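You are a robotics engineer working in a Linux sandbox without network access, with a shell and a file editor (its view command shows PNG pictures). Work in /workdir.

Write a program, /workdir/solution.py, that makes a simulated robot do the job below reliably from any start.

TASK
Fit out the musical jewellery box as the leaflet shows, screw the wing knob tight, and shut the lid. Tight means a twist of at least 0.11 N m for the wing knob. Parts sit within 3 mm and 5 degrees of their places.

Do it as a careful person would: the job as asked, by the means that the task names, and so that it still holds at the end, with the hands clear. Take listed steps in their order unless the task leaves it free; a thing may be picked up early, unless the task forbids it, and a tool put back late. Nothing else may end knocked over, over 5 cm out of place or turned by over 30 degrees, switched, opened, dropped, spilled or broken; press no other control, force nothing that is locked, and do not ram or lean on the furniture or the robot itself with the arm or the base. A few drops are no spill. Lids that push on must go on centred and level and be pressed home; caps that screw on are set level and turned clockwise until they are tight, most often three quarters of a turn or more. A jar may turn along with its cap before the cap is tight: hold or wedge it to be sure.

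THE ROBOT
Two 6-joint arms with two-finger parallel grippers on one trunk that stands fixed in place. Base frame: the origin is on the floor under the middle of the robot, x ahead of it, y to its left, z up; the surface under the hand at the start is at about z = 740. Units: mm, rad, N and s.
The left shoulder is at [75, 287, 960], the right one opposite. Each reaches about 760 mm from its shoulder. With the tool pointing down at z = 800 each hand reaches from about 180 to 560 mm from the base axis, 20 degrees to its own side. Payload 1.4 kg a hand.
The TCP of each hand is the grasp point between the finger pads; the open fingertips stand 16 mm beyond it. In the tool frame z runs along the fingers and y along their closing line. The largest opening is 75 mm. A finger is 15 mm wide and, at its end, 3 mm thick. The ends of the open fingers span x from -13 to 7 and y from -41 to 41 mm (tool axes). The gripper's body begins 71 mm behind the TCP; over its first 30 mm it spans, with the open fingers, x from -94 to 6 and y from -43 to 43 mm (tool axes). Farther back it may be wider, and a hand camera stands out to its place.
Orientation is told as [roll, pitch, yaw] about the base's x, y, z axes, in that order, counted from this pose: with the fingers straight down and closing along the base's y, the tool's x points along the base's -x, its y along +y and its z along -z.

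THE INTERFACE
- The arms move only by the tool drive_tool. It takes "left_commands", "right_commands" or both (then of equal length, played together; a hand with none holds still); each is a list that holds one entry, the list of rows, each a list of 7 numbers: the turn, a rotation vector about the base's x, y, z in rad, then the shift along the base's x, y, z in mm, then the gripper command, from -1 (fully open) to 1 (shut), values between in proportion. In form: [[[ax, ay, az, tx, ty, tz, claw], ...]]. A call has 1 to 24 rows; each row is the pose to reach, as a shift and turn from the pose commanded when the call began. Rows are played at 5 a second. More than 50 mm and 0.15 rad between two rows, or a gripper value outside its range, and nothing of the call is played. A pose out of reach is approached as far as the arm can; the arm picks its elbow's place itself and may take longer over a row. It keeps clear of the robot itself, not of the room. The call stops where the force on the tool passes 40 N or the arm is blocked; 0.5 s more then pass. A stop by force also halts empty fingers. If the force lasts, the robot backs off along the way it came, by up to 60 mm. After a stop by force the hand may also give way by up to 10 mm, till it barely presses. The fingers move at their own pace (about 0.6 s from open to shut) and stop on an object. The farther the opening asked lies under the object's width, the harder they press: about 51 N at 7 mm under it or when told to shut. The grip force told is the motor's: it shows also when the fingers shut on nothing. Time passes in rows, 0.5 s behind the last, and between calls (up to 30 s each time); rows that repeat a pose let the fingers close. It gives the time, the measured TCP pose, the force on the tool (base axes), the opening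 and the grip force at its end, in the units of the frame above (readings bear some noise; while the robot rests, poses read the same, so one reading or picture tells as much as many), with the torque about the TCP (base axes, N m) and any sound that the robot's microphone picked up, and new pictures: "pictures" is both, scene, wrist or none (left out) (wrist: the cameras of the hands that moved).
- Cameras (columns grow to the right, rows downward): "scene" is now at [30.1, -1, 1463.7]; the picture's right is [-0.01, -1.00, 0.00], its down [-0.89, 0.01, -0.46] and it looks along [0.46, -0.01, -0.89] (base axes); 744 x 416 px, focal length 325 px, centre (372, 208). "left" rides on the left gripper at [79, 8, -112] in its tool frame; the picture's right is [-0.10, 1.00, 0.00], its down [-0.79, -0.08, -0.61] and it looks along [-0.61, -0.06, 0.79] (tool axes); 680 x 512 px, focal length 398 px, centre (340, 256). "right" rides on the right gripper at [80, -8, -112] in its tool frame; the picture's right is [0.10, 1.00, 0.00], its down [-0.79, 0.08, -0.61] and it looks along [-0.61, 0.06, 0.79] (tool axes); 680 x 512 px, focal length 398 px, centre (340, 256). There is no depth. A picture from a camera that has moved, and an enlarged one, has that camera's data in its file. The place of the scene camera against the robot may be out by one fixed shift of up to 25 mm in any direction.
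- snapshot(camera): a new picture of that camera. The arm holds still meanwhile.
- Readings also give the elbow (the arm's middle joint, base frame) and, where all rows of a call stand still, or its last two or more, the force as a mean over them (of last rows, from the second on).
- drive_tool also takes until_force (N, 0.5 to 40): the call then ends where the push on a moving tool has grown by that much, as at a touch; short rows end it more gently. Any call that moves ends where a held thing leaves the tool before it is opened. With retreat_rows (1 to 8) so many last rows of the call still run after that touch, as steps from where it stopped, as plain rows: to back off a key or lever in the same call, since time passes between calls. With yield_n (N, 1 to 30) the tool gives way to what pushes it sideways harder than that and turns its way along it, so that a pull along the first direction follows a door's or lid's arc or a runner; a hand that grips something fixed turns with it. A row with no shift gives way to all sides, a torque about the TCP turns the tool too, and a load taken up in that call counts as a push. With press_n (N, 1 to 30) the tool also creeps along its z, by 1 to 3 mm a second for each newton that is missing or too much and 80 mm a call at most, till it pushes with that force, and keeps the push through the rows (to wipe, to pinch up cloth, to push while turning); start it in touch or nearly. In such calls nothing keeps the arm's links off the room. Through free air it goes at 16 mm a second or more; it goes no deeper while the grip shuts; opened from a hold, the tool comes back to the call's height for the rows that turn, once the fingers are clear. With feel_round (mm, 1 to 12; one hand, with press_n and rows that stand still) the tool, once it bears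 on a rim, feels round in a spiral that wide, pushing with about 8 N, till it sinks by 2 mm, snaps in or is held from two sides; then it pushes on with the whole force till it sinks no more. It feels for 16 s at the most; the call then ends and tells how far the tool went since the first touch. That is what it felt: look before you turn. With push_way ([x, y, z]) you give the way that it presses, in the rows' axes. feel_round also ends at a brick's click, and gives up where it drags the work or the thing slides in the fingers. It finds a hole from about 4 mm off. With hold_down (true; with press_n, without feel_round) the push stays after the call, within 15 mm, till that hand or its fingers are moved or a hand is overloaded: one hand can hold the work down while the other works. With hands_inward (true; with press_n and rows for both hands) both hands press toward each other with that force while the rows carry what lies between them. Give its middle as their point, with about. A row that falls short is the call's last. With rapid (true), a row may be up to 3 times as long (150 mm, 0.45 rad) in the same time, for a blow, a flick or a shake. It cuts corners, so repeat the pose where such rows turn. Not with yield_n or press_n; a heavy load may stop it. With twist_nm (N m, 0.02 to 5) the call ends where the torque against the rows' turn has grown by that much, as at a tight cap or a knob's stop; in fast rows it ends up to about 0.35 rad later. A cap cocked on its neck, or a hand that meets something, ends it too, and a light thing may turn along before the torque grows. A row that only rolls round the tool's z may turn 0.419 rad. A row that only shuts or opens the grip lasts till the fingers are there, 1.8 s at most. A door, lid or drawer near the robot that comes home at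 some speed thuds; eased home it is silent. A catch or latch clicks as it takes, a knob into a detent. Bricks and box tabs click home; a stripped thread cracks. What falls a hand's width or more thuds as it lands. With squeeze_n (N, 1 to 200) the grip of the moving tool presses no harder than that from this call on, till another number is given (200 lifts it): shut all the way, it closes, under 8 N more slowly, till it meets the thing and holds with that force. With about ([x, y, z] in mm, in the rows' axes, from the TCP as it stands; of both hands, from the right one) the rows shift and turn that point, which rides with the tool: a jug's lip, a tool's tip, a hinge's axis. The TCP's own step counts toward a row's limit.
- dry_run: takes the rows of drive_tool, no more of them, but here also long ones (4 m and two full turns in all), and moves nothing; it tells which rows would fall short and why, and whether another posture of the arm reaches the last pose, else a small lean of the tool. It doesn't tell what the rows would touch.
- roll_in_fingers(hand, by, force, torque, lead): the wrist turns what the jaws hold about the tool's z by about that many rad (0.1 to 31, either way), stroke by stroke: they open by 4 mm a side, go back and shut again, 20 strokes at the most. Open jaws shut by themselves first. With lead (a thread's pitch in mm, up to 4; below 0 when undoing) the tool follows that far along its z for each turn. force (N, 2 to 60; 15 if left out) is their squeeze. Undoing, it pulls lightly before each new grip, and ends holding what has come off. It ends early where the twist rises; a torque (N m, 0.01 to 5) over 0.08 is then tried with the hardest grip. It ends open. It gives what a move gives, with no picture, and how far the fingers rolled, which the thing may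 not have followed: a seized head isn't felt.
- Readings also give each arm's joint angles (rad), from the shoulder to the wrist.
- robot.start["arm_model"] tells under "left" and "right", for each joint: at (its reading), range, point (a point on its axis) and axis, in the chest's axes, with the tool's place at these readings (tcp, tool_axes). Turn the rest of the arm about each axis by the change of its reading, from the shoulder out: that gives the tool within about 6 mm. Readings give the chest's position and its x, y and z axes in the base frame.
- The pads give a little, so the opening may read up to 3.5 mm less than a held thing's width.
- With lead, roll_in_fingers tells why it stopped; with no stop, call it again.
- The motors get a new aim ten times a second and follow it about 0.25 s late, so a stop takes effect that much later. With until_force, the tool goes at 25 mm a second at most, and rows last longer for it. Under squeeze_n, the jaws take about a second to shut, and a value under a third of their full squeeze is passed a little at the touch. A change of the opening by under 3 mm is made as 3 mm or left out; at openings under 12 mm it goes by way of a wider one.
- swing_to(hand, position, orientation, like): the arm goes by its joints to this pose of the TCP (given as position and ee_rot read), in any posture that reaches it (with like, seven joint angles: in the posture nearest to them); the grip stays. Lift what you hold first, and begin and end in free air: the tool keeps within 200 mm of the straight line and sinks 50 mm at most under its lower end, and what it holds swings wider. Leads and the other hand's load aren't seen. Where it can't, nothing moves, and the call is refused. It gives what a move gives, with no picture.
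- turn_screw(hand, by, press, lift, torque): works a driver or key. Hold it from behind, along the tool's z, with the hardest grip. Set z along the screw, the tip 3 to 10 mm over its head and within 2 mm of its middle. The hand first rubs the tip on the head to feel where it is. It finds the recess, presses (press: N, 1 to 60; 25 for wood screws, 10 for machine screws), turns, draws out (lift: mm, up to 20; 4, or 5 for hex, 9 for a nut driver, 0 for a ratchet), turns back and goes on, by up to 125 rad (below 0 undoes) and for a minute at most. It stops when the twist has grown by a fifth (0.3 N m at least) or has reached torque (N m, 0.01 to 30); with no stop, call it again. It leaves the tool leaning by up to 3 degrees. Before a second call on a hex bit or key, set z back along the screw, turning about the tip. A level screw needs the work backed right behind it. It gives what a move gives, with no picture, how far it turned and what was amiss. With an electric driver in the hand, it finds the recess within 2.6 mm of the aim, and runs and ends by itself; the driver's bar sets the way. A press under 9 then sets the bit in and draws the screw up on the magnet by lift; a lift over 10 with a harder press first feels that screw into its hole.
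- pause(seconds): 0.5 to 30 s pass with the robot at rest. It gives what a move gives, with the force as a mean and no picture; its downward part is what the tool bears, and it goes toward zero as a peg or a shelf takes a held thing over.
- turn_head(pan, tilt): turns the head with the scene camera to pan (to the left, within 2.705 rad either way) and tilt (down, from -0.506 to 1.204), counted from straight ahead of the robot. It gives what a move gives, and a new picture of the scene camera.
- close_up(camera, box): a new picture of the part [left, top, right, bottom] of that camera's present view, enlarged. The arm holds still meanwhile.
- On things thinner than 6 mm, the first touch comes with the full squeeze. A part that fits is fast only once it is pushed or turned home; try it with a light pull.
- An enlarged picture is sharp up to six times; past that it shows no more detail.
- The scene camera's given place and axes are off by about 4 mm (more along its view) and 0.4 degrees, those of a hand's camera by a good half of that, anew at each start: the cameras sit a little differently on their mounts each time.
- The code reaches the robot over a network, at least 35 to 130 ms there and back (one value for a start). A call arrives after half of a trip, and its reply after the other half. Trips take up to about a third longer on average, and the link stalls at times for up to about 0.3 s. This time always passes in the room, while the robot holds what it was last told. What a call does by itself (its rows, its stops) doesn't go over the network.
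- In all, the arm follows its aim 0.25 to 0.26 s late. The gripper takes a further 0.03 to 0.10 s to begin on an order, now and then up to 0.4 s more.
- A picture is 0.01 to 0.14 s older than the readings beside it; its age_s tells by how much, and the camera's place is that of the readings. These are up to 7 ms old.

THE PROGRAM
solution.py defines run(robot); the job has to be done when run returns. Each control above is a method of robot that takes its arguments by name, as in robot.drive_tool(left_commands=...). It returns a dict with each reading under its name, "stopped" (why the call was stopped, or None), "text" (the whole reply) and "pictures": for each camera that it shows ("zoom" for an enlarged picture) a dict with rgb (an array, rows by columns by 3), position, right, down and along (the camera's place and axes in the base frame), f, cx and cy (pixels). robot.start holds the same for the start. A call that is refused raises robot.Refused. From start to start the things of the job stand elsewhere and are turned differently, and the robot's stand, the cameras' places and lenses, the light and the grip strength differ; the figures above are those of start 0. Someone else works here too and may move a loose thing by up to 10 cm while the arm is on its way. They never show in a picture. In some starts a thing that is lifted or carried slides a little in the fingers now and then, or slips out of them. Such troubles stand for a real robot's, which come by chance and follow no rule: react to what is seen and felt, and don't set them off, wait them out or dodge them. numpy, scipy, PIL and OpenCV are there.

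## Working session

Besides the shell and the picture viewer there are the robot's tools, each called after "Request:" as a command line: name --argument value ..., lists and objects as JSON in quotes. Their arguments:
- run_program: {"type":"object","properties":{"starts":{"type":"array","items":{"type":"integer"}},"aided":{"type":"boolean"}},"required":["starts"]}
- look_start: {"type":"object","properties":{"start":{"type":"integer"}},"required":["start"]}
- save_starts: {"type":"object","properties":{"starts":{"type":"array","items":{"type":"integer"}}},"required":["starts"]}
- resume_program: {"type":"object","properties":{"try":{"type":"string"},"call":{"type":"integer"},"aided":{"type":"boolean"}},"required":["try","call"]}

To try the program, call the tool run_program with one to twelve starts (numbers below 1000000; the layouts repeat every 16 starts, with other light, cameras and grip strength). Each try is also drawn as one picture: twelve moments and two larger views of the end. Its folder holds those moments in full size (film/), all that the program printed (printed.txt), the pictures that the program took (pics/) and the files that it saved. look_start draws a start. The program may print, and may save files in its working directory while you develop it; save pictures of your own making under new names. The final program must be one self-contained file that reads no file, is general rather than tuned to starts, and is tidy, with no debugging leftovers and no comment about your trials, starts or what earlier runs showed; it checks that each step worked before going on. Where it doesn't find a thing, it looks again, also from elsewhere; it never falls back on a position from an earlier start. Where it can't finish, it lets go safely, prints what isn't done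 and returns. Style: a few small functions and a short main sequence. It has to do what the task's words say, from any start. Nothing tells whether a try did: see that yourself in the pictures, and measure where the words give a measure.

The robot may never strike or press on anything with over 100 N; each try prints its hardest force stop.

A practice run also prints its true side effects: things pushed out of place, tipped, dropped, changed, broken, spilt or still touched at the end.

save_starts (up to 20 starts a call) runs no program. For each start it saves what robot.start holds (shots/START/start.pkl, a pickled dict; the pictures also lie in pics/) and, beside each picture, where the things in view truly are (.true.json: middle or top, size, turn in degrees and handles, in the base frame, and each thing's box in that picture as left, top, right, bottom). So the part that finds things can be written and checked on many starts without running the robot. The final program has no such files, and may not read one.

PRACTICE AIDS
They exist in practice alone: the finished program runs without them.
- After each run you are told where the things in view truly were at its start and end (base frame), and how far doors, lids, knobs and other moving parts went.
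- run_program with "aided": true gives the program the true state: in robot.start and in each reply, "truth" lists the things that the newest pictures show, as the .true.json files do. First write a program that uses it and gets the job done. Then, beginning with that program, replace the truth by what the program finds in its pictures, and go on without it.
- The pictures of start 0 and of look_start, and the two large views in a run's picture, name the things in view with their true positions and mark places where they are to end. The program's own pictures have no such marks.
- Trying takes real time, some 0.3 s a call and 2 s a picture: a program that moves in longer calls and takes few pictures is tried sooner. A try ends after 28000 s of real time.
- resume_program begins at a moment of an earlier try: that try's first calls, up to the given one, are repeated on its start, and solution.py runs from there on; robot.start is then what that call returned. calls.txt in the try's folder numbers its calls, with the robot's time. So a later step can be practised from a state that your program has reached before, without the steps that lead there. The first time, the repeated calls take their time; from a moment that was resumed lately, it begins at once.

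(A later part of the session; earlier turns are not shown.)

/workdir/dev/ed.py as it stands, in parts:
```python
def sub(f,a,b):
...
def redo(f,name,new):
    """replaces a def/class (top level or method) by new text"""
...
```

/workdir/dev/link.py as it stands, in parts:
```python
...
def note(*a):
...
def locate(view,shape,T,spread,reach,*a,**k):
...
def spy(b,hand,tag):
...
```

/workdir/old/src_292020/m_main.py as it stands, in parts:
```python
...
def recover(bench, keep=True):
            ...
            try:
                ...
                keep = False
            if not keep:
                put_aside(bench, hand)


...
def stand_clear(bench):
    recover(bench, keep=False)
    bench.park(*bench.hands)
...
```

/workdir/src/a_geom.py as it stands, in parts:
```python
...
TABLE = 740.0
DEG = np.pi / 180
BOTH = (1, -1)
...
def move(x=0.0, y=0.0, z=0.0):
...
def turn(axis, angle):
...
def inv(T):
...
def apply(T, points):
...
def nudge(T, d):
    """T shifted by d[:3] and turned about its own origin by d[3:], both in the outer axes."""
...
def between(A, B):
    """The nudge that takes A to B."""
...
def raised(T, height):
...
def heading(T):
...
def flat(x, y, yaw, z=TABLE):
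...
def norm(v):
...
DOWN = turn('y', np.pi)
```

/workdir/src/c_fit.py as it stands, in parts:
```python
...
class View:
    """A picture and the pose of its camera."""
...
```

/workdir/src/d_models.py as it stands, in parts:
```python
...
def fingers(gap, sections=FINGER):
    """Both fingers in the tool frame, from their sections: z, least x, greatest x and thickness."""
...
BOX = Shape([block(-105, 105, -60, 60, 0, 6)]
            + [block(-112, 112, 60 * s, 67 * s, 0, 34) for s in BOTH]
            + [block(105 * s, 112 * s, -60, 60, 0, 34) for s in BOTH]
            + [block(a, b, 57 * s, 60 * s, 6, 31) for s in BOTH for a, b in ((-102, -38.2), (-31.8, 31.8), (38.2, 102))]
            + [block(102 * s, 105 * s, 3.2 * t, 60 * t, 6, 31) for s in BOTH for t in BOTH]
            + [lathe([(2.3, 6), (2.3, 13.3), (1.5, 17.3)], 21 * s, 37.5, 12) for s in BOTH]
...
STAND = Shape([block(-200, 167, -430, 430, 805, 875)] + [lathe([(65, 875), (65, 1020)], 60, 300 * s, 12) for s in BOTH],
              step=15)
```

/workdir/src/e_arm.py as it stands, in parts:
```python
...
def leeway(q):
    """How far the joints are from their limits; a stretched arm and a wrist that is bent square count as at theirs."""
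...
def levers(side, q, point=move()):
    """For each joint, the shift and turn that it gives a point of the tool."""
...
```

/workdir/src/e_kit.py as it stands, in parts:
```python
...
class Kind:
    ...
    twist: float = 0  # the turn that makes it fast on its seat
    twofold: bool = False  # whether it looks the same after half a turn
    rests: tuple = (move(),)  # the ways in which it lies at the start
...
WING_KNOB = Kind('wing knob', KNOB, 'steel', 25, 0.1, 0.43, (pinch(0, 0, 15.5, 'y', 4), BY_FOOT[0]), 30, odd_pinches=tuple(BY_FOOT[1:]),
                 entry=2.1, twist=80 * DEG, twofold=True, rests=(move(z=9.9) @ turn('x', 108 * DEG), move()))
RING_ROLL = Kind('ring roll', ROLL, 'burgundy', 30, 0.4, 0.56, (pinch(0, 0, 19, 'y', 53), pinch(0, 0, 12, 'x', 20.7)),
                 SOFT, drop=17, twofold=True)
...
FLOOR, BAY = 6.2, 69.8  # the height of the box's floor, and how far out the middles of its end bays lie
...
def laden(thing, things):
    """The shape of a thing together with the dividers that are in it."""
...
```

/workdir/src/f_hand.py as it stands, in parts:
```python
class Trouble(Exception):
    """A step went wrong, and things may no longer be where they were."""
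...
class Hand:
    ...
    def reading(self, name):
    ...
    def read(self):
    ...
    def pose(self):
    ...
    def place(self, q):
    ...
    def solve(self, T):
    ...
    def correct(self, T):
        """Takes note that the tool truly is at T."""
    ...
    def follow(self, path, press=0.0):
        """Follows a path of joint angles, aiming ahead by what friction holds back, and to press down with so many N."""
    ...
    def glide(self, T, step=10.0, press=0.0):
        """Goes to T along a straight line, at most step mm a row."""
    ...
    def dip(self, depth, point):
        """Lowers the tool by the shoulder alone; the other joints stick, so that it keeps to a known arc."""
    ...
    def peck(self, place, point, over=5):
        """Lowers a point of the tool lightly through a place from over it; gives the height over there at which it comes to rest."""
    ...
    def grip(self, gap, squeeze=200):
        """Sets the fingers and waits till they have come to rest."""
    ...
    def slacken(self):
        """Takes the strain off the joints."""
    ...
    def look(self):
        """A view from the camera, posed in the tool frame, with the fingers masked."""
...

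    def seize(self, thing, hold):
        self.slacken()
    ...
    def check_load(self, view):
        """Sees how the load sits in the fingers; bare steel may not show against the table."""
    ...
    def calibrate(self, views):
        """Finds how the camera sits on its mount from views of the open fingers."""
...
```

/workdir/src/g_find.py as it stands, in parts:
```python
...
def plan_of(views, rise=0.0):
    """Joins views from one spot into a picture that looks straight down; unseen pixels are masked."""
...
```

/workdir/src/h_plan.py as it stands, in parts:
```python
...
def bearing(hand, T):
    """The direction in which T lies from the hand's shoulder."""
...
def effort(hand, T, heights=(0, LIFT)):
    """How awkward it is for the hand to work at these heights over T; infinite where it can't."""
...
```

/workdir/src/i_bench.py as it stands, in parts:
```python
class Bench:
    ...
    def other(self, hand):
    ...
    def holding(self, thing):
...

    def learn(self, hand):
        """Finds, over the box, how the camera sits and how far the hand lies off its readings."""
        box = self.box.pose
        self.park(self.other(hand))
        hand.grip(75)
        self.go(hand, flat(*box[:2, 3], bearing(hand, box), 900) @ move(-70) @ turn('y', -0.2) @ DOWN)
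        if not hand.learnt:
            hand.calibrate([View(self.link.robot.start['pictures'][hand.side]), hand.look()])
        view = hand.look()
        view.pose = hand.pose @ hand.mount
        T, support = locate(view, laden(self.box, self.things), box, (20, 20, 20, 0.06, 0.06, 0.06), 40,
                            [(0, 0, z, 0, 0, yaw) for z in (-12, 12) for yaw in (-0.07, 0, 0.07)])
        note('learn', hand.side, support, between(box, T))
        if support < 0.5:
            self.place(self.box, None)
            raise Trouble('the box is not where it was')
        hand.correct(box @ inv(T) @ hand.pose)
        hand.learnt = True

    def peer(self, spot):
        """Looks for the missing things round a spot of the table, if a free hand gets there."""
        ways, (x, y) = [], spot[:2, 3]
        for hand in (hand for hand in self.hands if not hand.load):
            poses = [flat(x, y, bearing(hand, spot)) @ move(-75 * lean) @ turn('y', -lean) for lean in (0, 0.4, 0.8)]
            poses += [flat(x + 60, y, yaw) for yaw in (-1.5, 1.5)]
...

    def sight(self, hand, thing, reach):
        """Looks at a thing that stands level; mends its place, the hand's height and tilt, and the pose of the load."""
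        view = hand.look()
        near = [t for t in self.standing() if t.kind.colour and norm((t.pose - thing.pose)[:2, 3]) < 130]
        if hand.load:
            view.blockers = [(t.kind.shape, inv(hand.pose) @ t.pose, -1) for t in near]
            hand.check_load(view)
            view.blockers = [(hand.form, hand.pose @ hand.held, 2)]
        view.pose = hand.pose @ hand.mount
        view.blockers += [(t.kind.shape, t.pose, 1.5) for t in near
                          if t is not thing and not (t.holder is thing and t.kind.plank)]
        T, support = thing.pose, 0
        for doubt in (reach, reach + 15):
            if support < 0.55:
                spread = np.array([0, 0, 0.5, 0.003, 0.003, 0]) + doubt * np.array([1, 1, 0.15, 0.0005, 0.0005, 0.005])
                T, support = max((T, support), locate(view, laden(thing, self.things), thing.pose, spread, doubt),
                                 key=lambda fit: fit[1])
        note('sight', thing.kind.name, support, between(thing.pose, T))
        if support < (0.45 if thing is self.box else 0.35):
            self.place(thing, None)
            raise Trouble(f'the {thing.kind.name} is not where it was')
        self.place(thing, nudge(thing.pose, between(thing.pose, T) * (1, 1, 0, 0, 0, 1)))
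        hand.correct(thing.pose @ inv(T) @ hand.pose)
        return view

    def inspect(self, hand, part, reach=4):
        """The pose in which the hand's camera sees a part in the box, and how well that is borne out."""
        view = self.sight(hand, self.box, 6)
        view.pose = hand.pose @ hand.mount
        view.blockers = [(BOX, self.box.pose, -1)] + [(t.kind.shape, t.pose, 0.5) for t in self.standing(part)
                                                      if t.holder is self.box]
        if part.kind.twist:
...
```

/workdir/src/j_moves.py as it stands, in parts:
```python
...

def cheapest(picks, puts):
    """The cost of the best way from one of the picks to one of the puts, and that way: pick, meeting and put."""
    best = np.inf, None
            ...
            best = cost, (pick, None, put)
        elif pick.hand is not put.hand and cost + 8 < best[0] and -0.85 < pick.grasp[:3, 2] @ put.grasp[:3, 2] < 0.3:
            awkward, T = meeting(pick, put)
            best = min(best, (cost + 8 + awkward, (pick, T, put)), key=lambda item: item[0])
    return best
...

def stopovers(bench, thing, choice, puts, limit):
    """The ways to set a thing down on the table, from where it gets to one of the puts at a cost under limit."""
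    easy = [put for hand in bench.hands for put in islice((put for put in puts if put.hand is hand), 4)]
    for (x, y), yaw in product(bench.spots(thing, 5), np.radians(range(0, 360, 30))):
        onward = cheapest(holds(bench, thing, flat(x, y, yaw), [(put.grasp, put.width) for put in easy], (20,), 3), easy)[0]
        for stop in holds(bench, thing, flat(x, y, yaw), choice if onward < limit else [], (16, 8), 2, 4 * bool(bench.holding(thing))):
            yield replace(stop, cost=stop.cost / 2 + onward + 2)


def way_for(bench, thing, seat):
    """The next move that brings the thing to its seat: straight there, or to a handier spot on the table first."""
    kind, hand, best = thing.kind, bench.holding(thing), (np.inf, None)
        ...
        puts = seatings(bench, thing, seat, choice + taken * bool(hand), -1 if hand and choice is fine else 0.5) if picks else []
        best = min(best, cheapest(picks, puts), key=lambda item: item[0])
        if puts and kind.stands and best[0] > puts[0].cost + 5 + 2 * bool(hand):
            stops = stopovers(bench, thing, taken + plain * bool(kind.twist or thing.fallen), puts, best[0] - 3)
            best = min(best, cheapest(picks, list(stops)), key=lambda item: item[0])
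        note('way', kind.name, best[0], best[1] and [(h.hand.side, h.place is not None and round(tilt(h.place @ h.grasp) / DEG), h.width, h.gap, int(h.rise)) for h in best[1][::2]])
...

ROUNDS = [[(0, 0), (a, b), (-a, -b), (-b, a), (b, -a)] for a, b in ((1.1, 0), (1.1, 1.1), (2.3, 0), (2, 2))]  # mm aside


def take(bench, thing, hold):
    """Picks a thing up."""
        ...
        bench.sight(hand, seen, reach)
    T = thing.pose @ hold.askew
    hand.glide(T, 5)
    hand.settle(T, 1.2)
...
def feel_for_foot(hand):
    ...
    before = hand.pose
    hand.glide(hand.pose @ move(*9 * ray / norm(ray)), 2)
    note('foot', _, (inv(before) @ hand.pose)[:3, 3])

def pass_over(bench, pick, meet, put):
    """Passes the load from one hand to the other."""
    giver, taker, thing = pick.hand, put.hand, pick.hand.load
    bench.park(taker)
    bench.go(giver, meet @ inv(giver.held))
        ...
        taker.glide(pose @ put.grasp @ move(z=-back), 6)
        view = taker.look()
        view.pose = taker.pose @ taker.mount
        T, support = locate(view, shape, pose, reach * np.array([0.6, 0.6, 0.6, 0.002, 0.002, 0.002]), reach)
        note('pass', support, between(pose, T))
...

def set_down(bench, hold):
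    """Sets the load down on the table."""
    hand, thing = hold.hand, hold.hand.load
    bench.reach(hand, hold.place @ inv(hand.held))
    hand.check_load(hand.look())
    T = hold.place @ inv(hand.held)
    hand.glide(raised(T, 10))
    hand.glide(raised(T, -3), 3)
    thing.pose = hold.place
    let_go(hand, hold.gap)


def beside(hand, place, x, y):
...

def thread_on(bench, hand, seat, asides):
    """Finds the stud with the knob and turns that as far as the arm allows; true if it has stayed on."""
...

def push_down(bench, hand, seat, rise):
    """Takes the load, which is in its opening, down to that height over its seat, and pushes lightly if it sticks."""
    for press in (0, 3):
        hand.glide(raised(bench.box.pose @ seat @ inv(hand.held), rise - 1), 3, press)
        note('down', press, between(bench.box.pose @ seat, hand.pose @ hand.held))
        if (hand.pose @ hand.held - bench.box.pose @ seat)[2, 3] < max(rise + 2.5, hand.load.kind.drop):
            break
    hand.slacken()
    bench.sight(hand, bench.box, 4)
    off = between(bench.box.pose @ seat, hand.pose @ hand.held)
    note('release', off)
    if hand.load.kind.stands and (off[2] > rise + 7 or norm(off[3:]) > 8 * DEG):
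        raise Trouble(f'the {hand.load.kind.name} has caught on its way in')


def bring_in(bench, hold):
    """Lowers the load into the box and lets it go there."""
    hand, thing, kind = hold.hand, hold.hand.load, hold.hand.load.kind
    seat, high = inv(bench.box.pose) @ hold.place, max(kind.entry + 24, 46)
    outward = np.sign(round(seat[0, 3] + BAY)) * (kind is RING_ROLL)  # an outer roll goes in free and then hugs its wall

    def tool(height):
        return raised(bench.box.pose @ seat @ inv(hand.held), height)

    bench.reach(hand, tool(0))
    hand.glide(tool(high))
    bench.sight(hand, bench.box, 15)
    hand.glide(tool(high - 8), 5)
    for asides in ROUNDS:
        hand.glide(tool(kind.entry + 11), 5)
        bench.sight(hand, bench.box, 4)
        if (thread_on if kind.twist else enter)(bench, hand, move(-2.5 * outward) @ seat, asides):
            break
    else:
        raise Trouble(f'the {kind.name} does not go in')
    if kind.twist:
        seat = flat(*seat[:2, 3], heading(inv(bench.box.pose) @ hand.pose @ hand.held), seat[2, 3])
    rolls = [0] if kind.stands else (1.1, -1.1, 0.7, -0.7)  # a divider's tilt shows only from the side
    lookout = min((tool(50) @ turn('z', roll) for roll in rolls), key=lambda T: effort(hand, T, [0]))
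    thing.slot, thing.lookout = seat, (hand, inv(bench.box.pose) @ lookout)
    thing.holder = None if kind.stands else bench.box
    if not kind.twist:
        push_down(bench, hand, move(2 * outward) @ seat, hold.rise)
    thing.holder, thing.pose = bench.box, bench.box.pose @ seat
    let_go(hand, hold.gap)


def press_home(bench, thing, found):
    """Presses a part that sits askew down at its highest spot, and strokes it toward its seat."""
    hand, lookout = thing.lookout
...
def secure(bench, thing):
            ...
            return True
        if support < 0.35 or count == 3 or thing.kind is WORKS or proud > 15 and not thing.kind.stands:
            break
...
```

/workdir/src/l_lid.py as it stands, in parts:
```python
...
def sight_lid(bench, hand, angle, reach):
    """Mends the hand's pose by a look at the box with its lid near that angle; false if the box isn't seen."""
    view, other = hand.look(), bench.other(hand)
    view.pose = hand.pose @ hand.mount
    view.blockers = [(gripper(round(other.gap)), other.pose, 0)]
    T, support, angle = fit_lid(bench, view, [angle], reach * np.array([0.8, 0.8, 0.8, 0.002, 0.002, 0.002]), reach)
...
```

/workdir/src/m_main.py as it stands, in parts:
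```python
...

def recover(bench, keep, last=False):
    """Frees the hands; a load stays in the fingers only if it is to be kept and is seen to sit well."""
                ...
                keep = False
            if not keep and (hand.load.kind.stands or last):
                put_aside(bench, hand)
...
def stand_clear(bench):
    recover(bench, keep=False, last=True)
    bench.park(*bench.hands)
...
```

View /tmp/a.png

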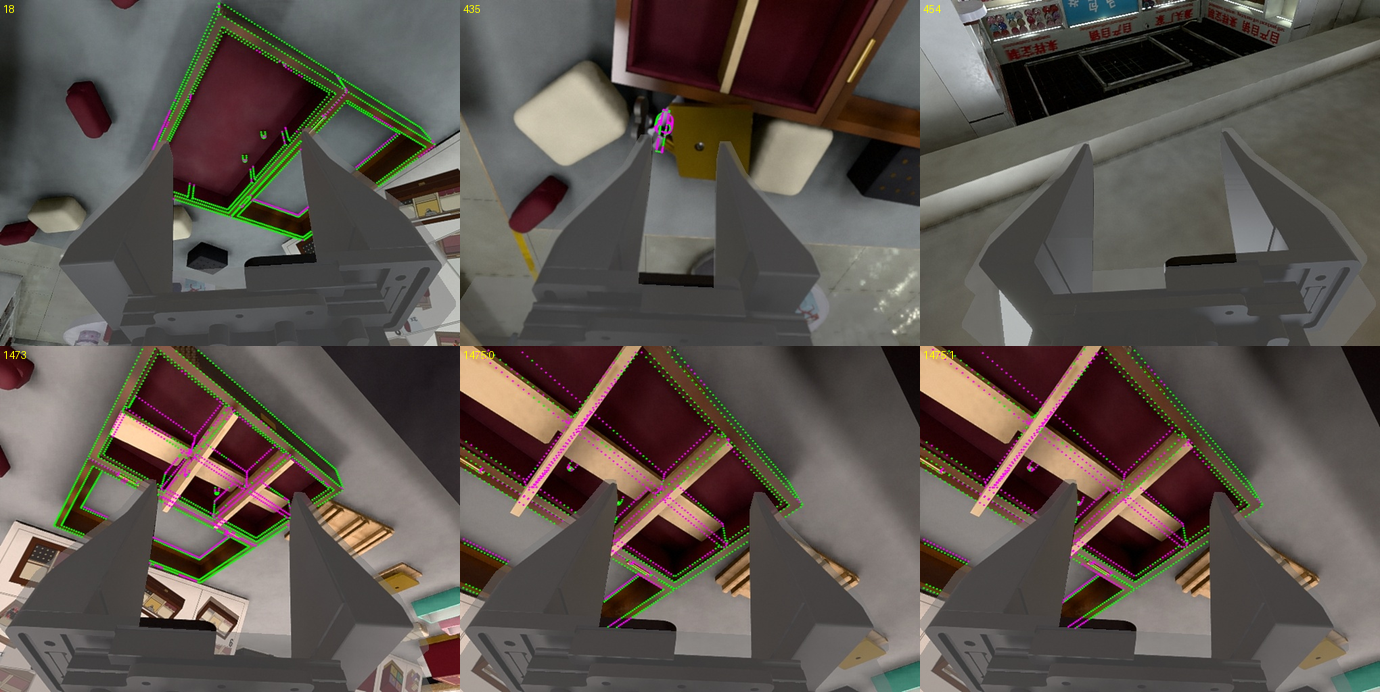

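```bash
cd /workdir; cat > /tmp/b2.py <<'E'
exec(open('/workdir/dev/ed.py').read())
# ---- views in the base frame
sub('f_hand.py','''    def seize(self, thing, hold):''','''    def anchored(self, view):
        """That view posed in the base frame, where the robot's stand may hide things."""
        view.pose, view.blockers = self.pose @ self.mount, [(STAND, move(*self.shift), 3)]
        return view

    def seize(self, thing, hold):''')
redo('i_bench.py','learn','''
    def learn(self, hand):
        """Finds, over the box, how the camera sits and how far the hand lies off its readings."""
        box = self.box.pose
        poses = (flat(*box[:2, 3], bearing(hand, box), 900) @ move(-back) @ turn('y', -lean) @ DOWN
                 for back, lean in ((70, 0.2), (130, 0.5), (190, 0.8)))
        T = next((T for T in poses if leeway(hand.solve(T)) > 0), None)
        if T is None:
            return
        self.park(self.other(hand))
        hand.grip(75)
        self.go(hand, T)
        if not hand.learnt:
            hand.calibrate([View(self.link.robot.start['pictures'][hand.side]), hand.look()])
        T, support = locate(hand.anchored(hand.look()), laden(self.box, self.things), box, (20, 20, 20, 0.06, 0.06, 0.06), 40,
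                            [(0, 0, z, 0, 0, yaw) for z in (-12, 12) for yaw in (-0.07, 0, 0.07)])
        note('learn', hand.side, support, between(box, T))
        if support > 0.45:
            hand.correct(box @ inv(T) @ hand.pose)
            hand.learnt = True
        elif not hand.learnt:
            self.place(self.box, None)
            raise Trouble('the box is not where it was')
''')
sub('i_bench.py','''            view = hand.look()
            view.pose = hand.pose @ hand.mount
            plan = plan_of([view])''','''            plan = plan_of([hand.anchored(hand.look())])''')
redo('i_bench.py','sight','''
    def sight(self, hand, thing, reach):
        """Looks at a thing that stands level; mends its place, the hand's height and tilt, and the pose of the load."""
        view = hand.look()
        near = [t for t in self.standing() if t.kind.colour and norm((t.pose - thing.pose)[:2, 3]) < 130]
        if hand.load:
            view.blockers = [(t.kind.shape, inv(hand.pose) @ t.pose, -1) for t in near]
            hand.check_load(view)
        hand.anchored(view).blockers += [(hand.form, hand.pose @ hand.held, 2)] if hand.load else []
        view.blockers += [(t.kind.shape, t.pose, 1.5) for t in near if t is not thing and not (t.holder is thing and t.kind.plank)]
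        T, support = thing.pose, 0
        for doubt in (reach, reach + 15):
            if support < 0.55:
                spread = np.array([0, 0, 0.5, 0.003, 0.003, 0]) + doubt * np.array([1, 1, 0.15, 0.0005, 0.0005, 0.005])
                M, merit = locate(view, laden(thing, self.things), thing.pose, spread, doubt)
                if merit > support + 0.1 * (support > 0.35):
                    T, support = M, merit
        note('sight', thing.kind.name, support, between(thing.pose, T))
        if support < (0.4 if thing is self.box else 0.35):
            self.place(thing, None)
            raise Trouble(f'the {thing.kind.name} is not where it was')
        self.place(thing, nudge(thing.pose, between(thing.pose, T) * (1, 1, 0, 0, 0, 1)))
        hand.correct(thing.pose @ inv(T) @ hand.pose)
        return view
''')
sub('i_bench.py','''        view = self.sight(hand, self.box, 6)
        view.pose = hand.pose @ hand.mount
        view.blockers = [(BOX, self.box.pose, -1)] + [(t.kind.shape, t.pose, 0.5) for t in self.standing(part)
                                                      if t.holder is self.box]''','''        view = hand.anchored(self.sight(hand, self.box, 6))
        view.blockers += [(BOX, self.box.pose, -1)] + [(t.kind.shape, t.pose, 0.5) for t in self.contents() if t is not part]''')
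sub('l_lid.py','''    view, other = hand.look(), bench.other(hand)
    view.pose = hand.pose @ hand.mount
    view.blockers = [(gripper''','''    view, other = hand.anchored(hand.look()), bench.other(hand)
    view.blockers += [(gripper''')
sub('j_moves.py','''        view = taker.look()
        view.pose = taker.pose @ taker.mount
        T, support = locate(view, shape, pose,''','''        T, support = locate(taker.anchored(taker.look()), shape, pose,''')
# ---- planning
sub('j_moves.py','''def cheapest(picks, puts):
    """The cost of the best way from one of the picks to one of the puts, and that way: pick, meeting and put."""''','''def cheapest(picks, puts, toll):
    """The cost of the best way from one of the picks to one of the puts, and that way: pick, meeting and put.

    toll is the cost of a change of hands."""''')
sub('j_moves.py','cost + 8 < best[0]','cost + toll < best[0]')
sub('j_moves.py','(cost + 8 + awkward,','(cost + toll + awkward,')
redo('j_moves.py','stopovers','''
def stopovers(bench, thing, choice, puts, limit):
    """The ways to set a thing down on the table, from where it gets to one of the puts at a cost under limit."""
    kind = thing.kind
    easy = [put for hand in bench.hands for put in islice((put for put in puts if put.hand is hand), 4)]
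    for (x, y), yaw in product(bench.spots(thing, 7 if kind.twist else 5), np.radians(range(0, 360, 30))):
        picks = holds(bench, thing, flat(x, y, yaw), [(put.grasp, put.width) for put in easy], (20,), 3)
        onward = cheapest(picks, easy, kind.tolls[1])[0] + 2 + 15 * kind.plank
        for stop in holds(bench, thing, flat(x, y, yaw), choice if onward < limit else [], (16, 8), 2, 4 * bool(bench.holding(thing))):
            yield replace(stop, cost=stop.cost / 2 + onward)
''')
sub('j_moves.py','''        best = min(best, cheapest(picks, puts), key=lambda item: item[0])
        if puts and kind.stands and best[0] > puts[0].cost + 5 + 2 * bool(hand):
            stops = stopovers(bench, thing, taken + plain * bool(kind.twist or thing.fallen), puts, best[0] - 3)
            best = min(best, cheapest(picks, list(stops)), key=lambda item: item[0])''','''        best = min(best, cheapest(picks, puts, kind.tolls[1]), key=lambda item: item[0])
        if puts and best[0] > puts[0].cost + 5 + 2 * bool(hand) + 15 * kind.plank:
            stops = stopovers(bench, thing, taken + plain * bool(kind.twist or thing.fallen), puts, best[0] - 1)
            best = min(best, cheapest(picks, list(stops), kind.tolls[0]), key=lambda item: item[0])''')
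sub('e_kit.py',"    twofold: bool = False  #","    tolls: tuple = (8, 8)  # the cost of a change of hands on the way to the table, and to its seat\n    twofold: bool = False  #")
sub('e_kit.py',"entry=2.1, twist=80 * DEG, twofold=True,","entry=2.1, twist=80 * DEG, tolls=(14, np.inf), twofold=True,")
# ---- moves
sub('j_moves.py','''ROUNDS = [[(0, 0), (a, b), (-a, -b), (-b, a), (b, -a)] for a, b in ((1.1, 0), (1.1, 1.1), (2.3, 0), (2, 2))]  # mm aside


''','''SPOTS = np.array(list(product(np.linspace(-4, 4, 33), repeat=2)))  # where an opening may lie, beside where it is seen


def feel_table(hand, T):
    """Where the tool at T comes near the table, touches that with the open fingers to mend the hand's height; true if so."""
    corners = np.vstack(fingers(hand.gap))
    tip = move(*corners[apply(T, corners)[:, 2].argmin()])
    over = (T @ tip)[2, 3] - TABLE
    if over < 6:
        hand.shift[2] -= np.clip(hand.peck(raised(T @ tip, -over), tip, 8) + 1.5, -8, 8)
        hand.dip(-11, tip)
    return over < 6


''')
sub('j_moves.py','''    T = thing.pose @ hold.askew
    hand.glide(T, 5)''','''    if feel_table(hand, thing.pose @ hold.askew):
        bench.sight(hand, thing, 4)
    T = thing.pose @ hold.askew
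    hand.glide(T, 5)''')
sub('j_moves.py','move(*9 * ray / norm(ray))','move(*15 * ray / norm(ray))')
redo('j_moves.py','set_down','''
def set_down(bench, hold):
    """Sets the load down on the table."""
    hand, thing = hold.hand, hold.hand.load
    bench.reach(hand, hold.place @ inv(hand.held))
    hand.check_load(hand.look())
    hand.glide(raised(hold.place @ inv(hand.held), 14), 6)
    hand.peck(hold.place, hand.held, 8)
    T = hand.pose @ hand.held
    thing.pose, thing.fallen = flat(*T[:2, 3], heading(T)), thing.kind.plank
    let_go(hand, hold.gap)
''')
redo('j_moves.py','beside','''
def likeliest(misses, play):
    """The spot, beside where an opening with that play is seen, that is most worth a try after these misses.

    Each miss is a spot, with a hint of the way from there to the opening."""
    def hits(spots):
        return np.exp(-cdist(np.divide(spots, play), SPOTS / play) ** 3)

    odds = (1 + (SPOTS ** 2).sum(1)) ** -2
    for spot, hint in misses:
        odds *= (1 - 0.8 * hits([spot])[0]) * (1 + 0.6 * np.tanh((SPOTS - spot) @ hint))
    return np.r_[SPOTS[(hits(SPOTS) @ odds).argmax()], 0]


def landing(hand, rim, x, aim):
    """Where the point x of the load's foot has come to rest, against its place on the rim, and its drift on the way to its aim."""
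    point = hand.held @ move(x)
    spot, arc = (inv(rim @ move(x)) @ hand.pose @ point)[:3, 3], levers(hand.side, hand.q, point)[1, :3] @ rim[:3, :3]
    return spot, spot - aim - arc / arc[2] * (spot - aim)[2]
''')
redo('j_moves.py','enter','''
def enter(bench, hand, seat):
    """Pecks with the load at its opening till it is in; each miss shows which end has caught, how far aside and how high."""
    kind = hand.load.kind
    reach, play = kind.shape.high[0], (2.2, 0.65) if kind.plank else (1.1, 1.1)
    misses, mends = {end: [] for end in BOTH}, {end: np.zeros(3) for end in BOTH}
    for _ in range(16):
        bench.sight(hand, bench.box, 4)
        rim = raised(bench.box.pose @ seat, kind.entry)
        aims = {end: likeliest(misses[end], play) + mends[end] for end in BOTH}
        slope = (aims[1] - aims[-1]) / (2 * reach)
        note('aims', aims[1], aims[-1])
        height = hand.peck(rim @ move(*(aims[1] + aims[-1]) / 2) @ turn('z', slope[1]) @ turn('y', -slope[2]), hand.held, 7)
        x, y, _ = hand.reading('torque') @ rim[:3, :3]
        if height + 0.5 * hand.reading('contact_force')[2] + 25 * np.hypot(x, y) < -2.8:
            return
        bench.sight(hand, bench.box, 4)
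        for end in [1 if y < 0 else -1] if kind.plank else BOTH:
            spot, drift = landing(hand, raised(bench.box.pose @ seat, kind.entry), end * reach, aims[end])
            note('miss', end, spot, drift)
            misses[end].append((spot[:2], np.clip((3 * y, -3 * x), -1, 1) * (0.4 if kind.plank else 1)))
            mends[end] = np.r_[(0.4 * mends[end] - 0.6 * drift)[:2], np.clip(spot[2], -5, 5) * kind.plank]
        hand.dip(height - 10, hand.held)
    raise Trouble(f'the {kind.name} does not go in')
''')
redo('j_moves.py','find_stud','') if 'def find_stud' in open('/workdir/src/j_moves.py').read() else None
redo('j_moves.py','thread_on','''
def find_stud(hand, rim, ray, misses):
    """Pecks with the knob, first beside the hole to learn its height along the camera's ray; true once it sinks onto the stud."""
    error = hand.peck(move(*4 * hand.pose[:2, 1]) @ rim, hand.held, 7)
    if abs(error) > 6:
        return False
    hand.held = hand.grasped = move(*ray * error / -(hand.pose[2, :3] @ ray)) @ hand.held
    mend = np.zeros(3)
    for _ in range(6):
        aim = likeliest(misses, (1.1, 1.1)) + mend
        if hand.peck(rim @ move(*aim), hand.held) < -1.1:
            return True
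        spot, drift = landing(hand, rim, 0, aim)
        misses.append((spot[:2], (0, 0)))
        mend = 0.5 * (mend - drift)
    return False


def thread_on(bench, hand, seat, misses):
    """Finds the stud with the knob and turns that as far as the arm allows; true if it has stayed on, else it is turned free."""
    def turning(angles):
        return list(takewhile(lambda q: leeway(q) > 0.04, (hand.solve(axis @ turn('z', a) @ inv(hand.held)) for a in np.radians(angles))))

    bench.sight(hand, bench.box, 4)
    rim, ray = raised(bench.box.pose @ seat, WING_KNOB.entry), hand.held[:3, 3] - hand.mount[:3, 3]
    found = find_stud(hand, rim, ray, misses)
    spy(bench, hand, 'in' if found else 'out')
    axis = flat(*(hand.pose @ hand.held)[:2, 3], heading(rim), rim[2, 3] - 2.5) if found else hand.pose @ hand.held
    path, free = turning(range(0, -181, -5)) * found, turning(range(0, 31, 5))
    if path:
        hand.follow(path, 2.5)
        bench.sight(hand, bench.box, 6)
        off = between(bench.box.pose @ seat, hand.pose @ hand.held)
        note('thread', 5 * len(path) - 5, off, hand.reading('contact_force'))
        spy(bench, hand, 'turned')
        if norm(np.cross(off[:3], hand.pose[:3, :3] @ ray)) < 3 * norm(ray):
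            return True
    hand.follow(path[::-1] + free or [hand.q])
    hand.glide(raised(hand.pose, 11), 4)
    return False
''')
redo('j_moves.py','push_down','''
def push_down(bench, hand, seat, rise):
    """Takes the load, which is in its opening, down to that height over its seat, pushing if it sticks; false if it has caught."""
    for press in (0, 3):
        hand.glide(raised(bench.box.pose @ seat @ inv(hand.held), rise - 1), 3, press)
        note('down', press, between(bench.box.pose @ seat, hand.pose @ hand.held), hand.reading('torque'))
        if (hand.pose @ hand.held - bench.box.pose @ seat)[2, 3] < max(rise + 2.5, hand.load.kind.drop):
            break
    hand.slacken()
    bench.sight(hand, bench.box, 4)
    off = between(bench.box.pose @ seat, hand.pose @ hand.held)
    note('release', off)
    return off[2] < rise + 7 and norm(off[3:]) < 8 * DEG
''')
redo('j_moves.py','bring_in','''
def bring_in(bench, hold):
    """Lowers the load into the box and lets it go there."""
    hand, thing, kind = hold.hand, hold.hand.load, hold.hand.load.kind
    seat, high, misses = inv(bench.box.pose) @ hold.place, max(kind.entry + 24, 46), []
    outward = np.sign(round(seat[0, 3] + BAY)) * (kind is RING_ROLL)  # an outer roll goes in free and then hugs its wall

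    def tool(height):
        return raised(bench.box.pose @ seat @ inv(hand.held), height)

    def settle_on(seat):
        """Takes note of the seat, and of where to look at it from; a divider's tilt shows only from the side."""
        poses = [tool(65) @ turn('z', roll) @ move(30) for roll in (1.1, -1.1, 0.7, -0.7)] if kind.plank else [tool(50)]
        thing.slot, thing.lookout = seat, (hand, inv(bench.box.pose) @ min(poses, key=lambda T: effort(hand, T, [0])))

    bench.reach(hand, tool(0))
    hand.glide(tool(high))
    bench.sight(hand, bench.box, 15)
    hand.glide(tool(high - 8), 5)
    for _ in range(3):
        hand.glide(tool(kind.entry + 11), 5)
        if kind.twist and thread_on(bench, hand, seat, misses):
            seat = flat(*seat[:2, 3], heading(inv(bench.box.pose) @ hand.pose @ hand.held), seat[2, 3])
            break
        if not kind.twist:
            enter(bench, hand, move(-2.5 * outward) @ seat)
            if push_down(bench, hand, move(2 * outward) @ seat, hold.rise):
                break
    else:
        raise Trouble(f'the {kind.name} does not go in')
    settle_on(seat)
    thing.holder, thing.pose = bench.box, bench.box.pose @ seat
    let_go(hand, hold.gap)
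''')
sub('j_moves.py',"proud > 15 and not thing.kind.stands","proud > 15 and thing.kind.plank")
sub('j_moves.py','''            pass_over(bench, pick, meet, put)
''','''            pass_over(bench, pick, meet, put)
            if kind.tolls[1] == np.inf:
                set_down(bench, put)
''')
sub('m_main.py',"if not keep and (hand.load.kind.stands or last):","if not keep:")
sub('m_main.py',"def recover(bench, keep, last=False):","def recover(bench, keep):")
sub('m_main.py',"recover(bench, keep=False, last=True)","recover(bench, keep=False)")
E
python3 /tmp/b2.py; ./build.sh; cat dev/env.py dev/fake.py dev/undef.py; python3 dev/undef.py; python3 - <<'E'
exec(open('/workdir/dev/env.py').read())
for play in ((2.2,.65),(1.1,1.1)):
    m=[]
    for k in range(12):
        a=likeliest(m,play); m.append((a[:2],np.array((-.4,0))*(play[0]>2)))
    print(play,[tuple(x[0].tolist()) for x in m])
E
```

```text
import glob
for f in sorted(glob.glob('/workdir/src/*.py'))+['/workdir/dev/tools.py']: exec(compile(open(f).read(),f,'exec'))
exec(open('/workdir/dev/env.py').read())
from types import SimpleNamespace as NS
def fake(s):
    b=Bench(NS(start=pickle.load(open('/workdir/shots/0/start.pkl','rb')))); poses,b.ground=pickle.load(open(f'/workdir/dev/surveyed{s}.pkl','rb'))
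    for t,p in zip(b.things,poses): t.pose=p
    if s==8: b.things[-1].pose=flat(202,126,12*DEG)@WING_KNOB.rests[0]@move(z=-13)
    return b
import ast,builtins,sys
src=open('/workdir/solution.py').read(); t=ast.parse(src)
import symtable
g=symtable.symtable(src,'s','exec'); top={s.get_name() for s in g.get_symbols() if s.is_assigned() or s.is_imported() or s.is_namespace()}
used=set()
def walk(tb):
    for s in tb.get_symbols():
        if s.is_referenced() and (s.is_global() or tb is g):
            used.add(s.get_name())
            if s.get_name() not in top and not hasattr(builtins,s.get_name()): print('undefined',s.get_name(),'in',tb.get_name())
    for c in tb.get_children(): walk(c)
walk(g); print('unused',sorted(top-used))
undefined BLOB in run
undefined FIRST in run
unused ['TAG', 'TRUTH', 'run', 'sys', 'time']
(2.2, 0.65) [(0.0, 0.0), (-0.25, -0.5), (-0.5, 0.75), (-0.75, -1.25), (-1.25, 0.5), (-1.75, 1.5), (-2.5, -0.5), (-2.5, -1.75), (-3.0, 0.5), (-3.0, 2.25), (-3.25, -2.75), (-3.5, -1.0)]
(1.1, 1.1) [(0.0, 0.0), (0.0, 0.0), (-0.5, 0.25), (1.0, -0.25), (-0.5, -1.25), (0.5, 1.25), (-1.5, 0.5), (1.0, -1.25), (1.75, 0.75), (-0.5, 1.75), (-1.5, -1.0), (0.0, -2.0)]
```

```bash
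cd /workdir; cat dev/tools.py | head -30; (timeout 560 python3 dev/p.py 0 1 2 3 4 5 6 7 > /tmp/p1.txt 2>&1 &); timeout 560 python3 dev/p.py 8 9 10 11 12 13 14 15 > /tmp/p2.txt 2>&1; sleep 20; cat /tmp/p1.txt /tmp/p2.txt
```

```text
import sys,glob,pickle,os,time
sys.path.insert(0,'/workdir')
from PIL import Image, ImageDraw
from util import grid,load,pics
def overlay(view,items,scale=1,color=None):
    img=cv2.resize(view.rgb,None,fx=scale,fy=scale,interpolation=cv2.INTER_CUBIC).copy()
    for shape,T in items:
        _,_,uv,nm=outline(view,shape,T)
        if not len(uv): continue
        off,w=match_edges(view,uv,nm,2)
        for p,o,ww in zip(uv,off,w):
            c=color or ((0,255,0) if ww>0.2 and abs(o)<1 else (255,0,255))
            cv2.circle(img,tuple(np.round(((p+.5)*scale-.5)*16).astype(int).tolist()),12,c,-1,cv2.LINE_AA,4)
    return Image.fromarray(img)
def toolpose(st,h):
    T=move(*st[h+'_position']); T[:3,:3]=Rotation.from_euler('xyz',st[h+'_ee_rot']).as_matrix(); return T@DOWN
def calibrate(build,par,free,groups,rounds=(4,3,3,2,2),step=2.0,crease=35,spread=(50,50,50,.2,.2,.2)):
    """groups: list of [views,T]; refines the named dimensions together with the poses"""
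    from scipy.optimize import least_squares
    par=dict(par)
    for reach in rounds:
        S=Shape(build(**par),step,crease); obs=[]
        for g in groups:
            if len(g)==2: g+=[g[1].copy(),spread]
            g[1]=refine(g[0],S,g[1],g[3],(reach,reach),prior=g[2])[0]
            o=[]
            for v in g[0]:
                idx,_,uv,nm=outline(v,S,g[1])
                if not len(uv): continue
                off,w=match_edges(v,uv,nm,reach); o.append((v,idx,uv+nm*off[:,None],nm,np.sqrt(w)))
0 div L20|div R10|div L10|mov R0~ R20|cov L30^3|kno L0>R0~ R20|rol R30^10|rol R10^10|rol R30~ L0^10|pad R20^10|pil R20^10|pil R0^10 117s
1 div R0|div R0|div R0|mov R10|cov L0~ R20^3|kno L10>R0~ R0|rol R0^10|rol R10^10|rol R0^10|pad R0^10|pil R0^10|pil R0^10 89s
2 div L20|div L20|div L10|mov R0~ R10|cov L20^3|kno L17>R0~ R20|rol L0^10|rol R10^10|rol R10^10|pad R0^10|pil R20^10|pil R0^10 54s
3 div R30|div R20|div R20|mov R0~ R0|cov R30^3|kno L5>R0~ R0|rol R0^10|rol R30~ R0^10|rol R20^10|pad R0^10|pil R0^10|pil R10^10 154s
4 div L20|div L20|div L10|mov R40|cov L30^3|kno L5>R0~ L30|rol L0^10|rol L30^10|rol R0~ L0^10|pad R55~ R20^10|pil R20~ L20^10|pil R20~ R30^10 70s
8 div L0|div L0|div L0|mov R20~* R0|cov L0^3|kno R38>L40~ R0|rol R10^17|rol L20^15|rol R40^10|pad R0^10|pil R0^10|pil R0^10 50s
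9 div L30|div R10|div R20|mov R0|cov L0~ R0^3|kno L15>R0~ R0|rol R0^10|rol R20~ R0^10|rol R30^10|pad R10^10|pil R0^10|pil R0^10 82s
10 div L0|div L0|div L0|mov R10~ R0|cov L10^3|kno L14>R0~ R0|rol R0^10|rol R0^10|rol R30~ L0^10|pad R0^10|pil R0^10|pil R0^10 38s
11 div L40|div L30|div L20|mov R0~ R30|cov L40^3|kno L5>R0~ R30|rol L0^10|rol R40^10|rol R40^10|pad R10^10|pil R40^10|pil R20^10 106s
12 div R30|div R20|div R20|mov R10|cov L0~ R10^3|kno L15>R0~ R0|rol R0^10|rol R0^10|rol R10^10|pad R0^10|pil R20^9|pil R0^10 169s
```

```bash
cd /workdir; pgrep -af "dev/p.py"; cat /tmp/p1.txt /tmp/p2.txt | cut -c1-20 | tr '\n' ';'; cp -r src old/src_batch1; grep -n "fallen\|holder is\|holder = " src/*.py | cut -c1-170
```

```text
0 div L20|div R10|di;1 div R0|div R0|div ;2 div L20|div L20|di;3 div R30|div R20|di;4 div L20|div L20|di;8 div L0|div L0|div ;9 div L30|div R10|di;10 div L0|div L0|div;11 div L40|div L30|d;12 div R30|div R20|d;src/e_kit.py:45:    fallen: bool = False
src/e_kit.py:82:    riders = [(t.kind.shape, t.slot) for t in things if t.holder is thing and t.kind.plank]
src/g_find.py:150:            rests = [*kind.rests, *(ways_to_lie(shape) if thing.fallen else [])]
src/i_bench.py:20:        return [thing for thing in self.things if thing.holder is self.box]
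src/i_bench.py:50:            if part.holder is thing:
src/i_bench.py:136:        sought = [thing.holder or thing for thing in self.things if thing.kind is kind and thing.holder is not self.box]
src/i_bench.py:152:                if thing.kind is kind and thing.holder is not self.box and (thing.pose is not None or self.holding(thing))]
src/i_bench.py:171:        view.blockers += [(t.kind.shape, t.pose, 1.5) for t in near if t is not thing and not (t.holder is thing and t.kind.plank)]
src/j_moves.py:100:    fine = grasps(kind.pinches + kind.odd_pinches, range(-100, 101, 10) if thing.fallen else range(-70, 71, 5), {-kind.play, 0, kind.play})
src/j_moves.py:108:            stops = stopovers(bench, thing, taken + plain * bool(kind.twist or thing.fallen), puts, best[0] - 1)
src/j_moves.py:149:    thing.holder = None
src/j_moves.py:222:    thing.pose, thing.fallen = flat(*T[:2, 3], heading(T)), thing.kind.plank
src/j_moves.py:398:    thing.holder, thing.pose, thing.fallen = None, found if support > 0.35 else None, True
src/j_moves.py:406:        if thing.holder is bench.box:
src/k_knob.py:70:            knob.holder, knob.pose, knob.fallen = None, None, True
src/m_main.py:29:    hand.load.pose, hand.load.fallen, hand.load.glimpses = None, True, (hand.pose,)
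src/m_main.py:54:        if hand.load and hand.load.holder is bench.box:
```

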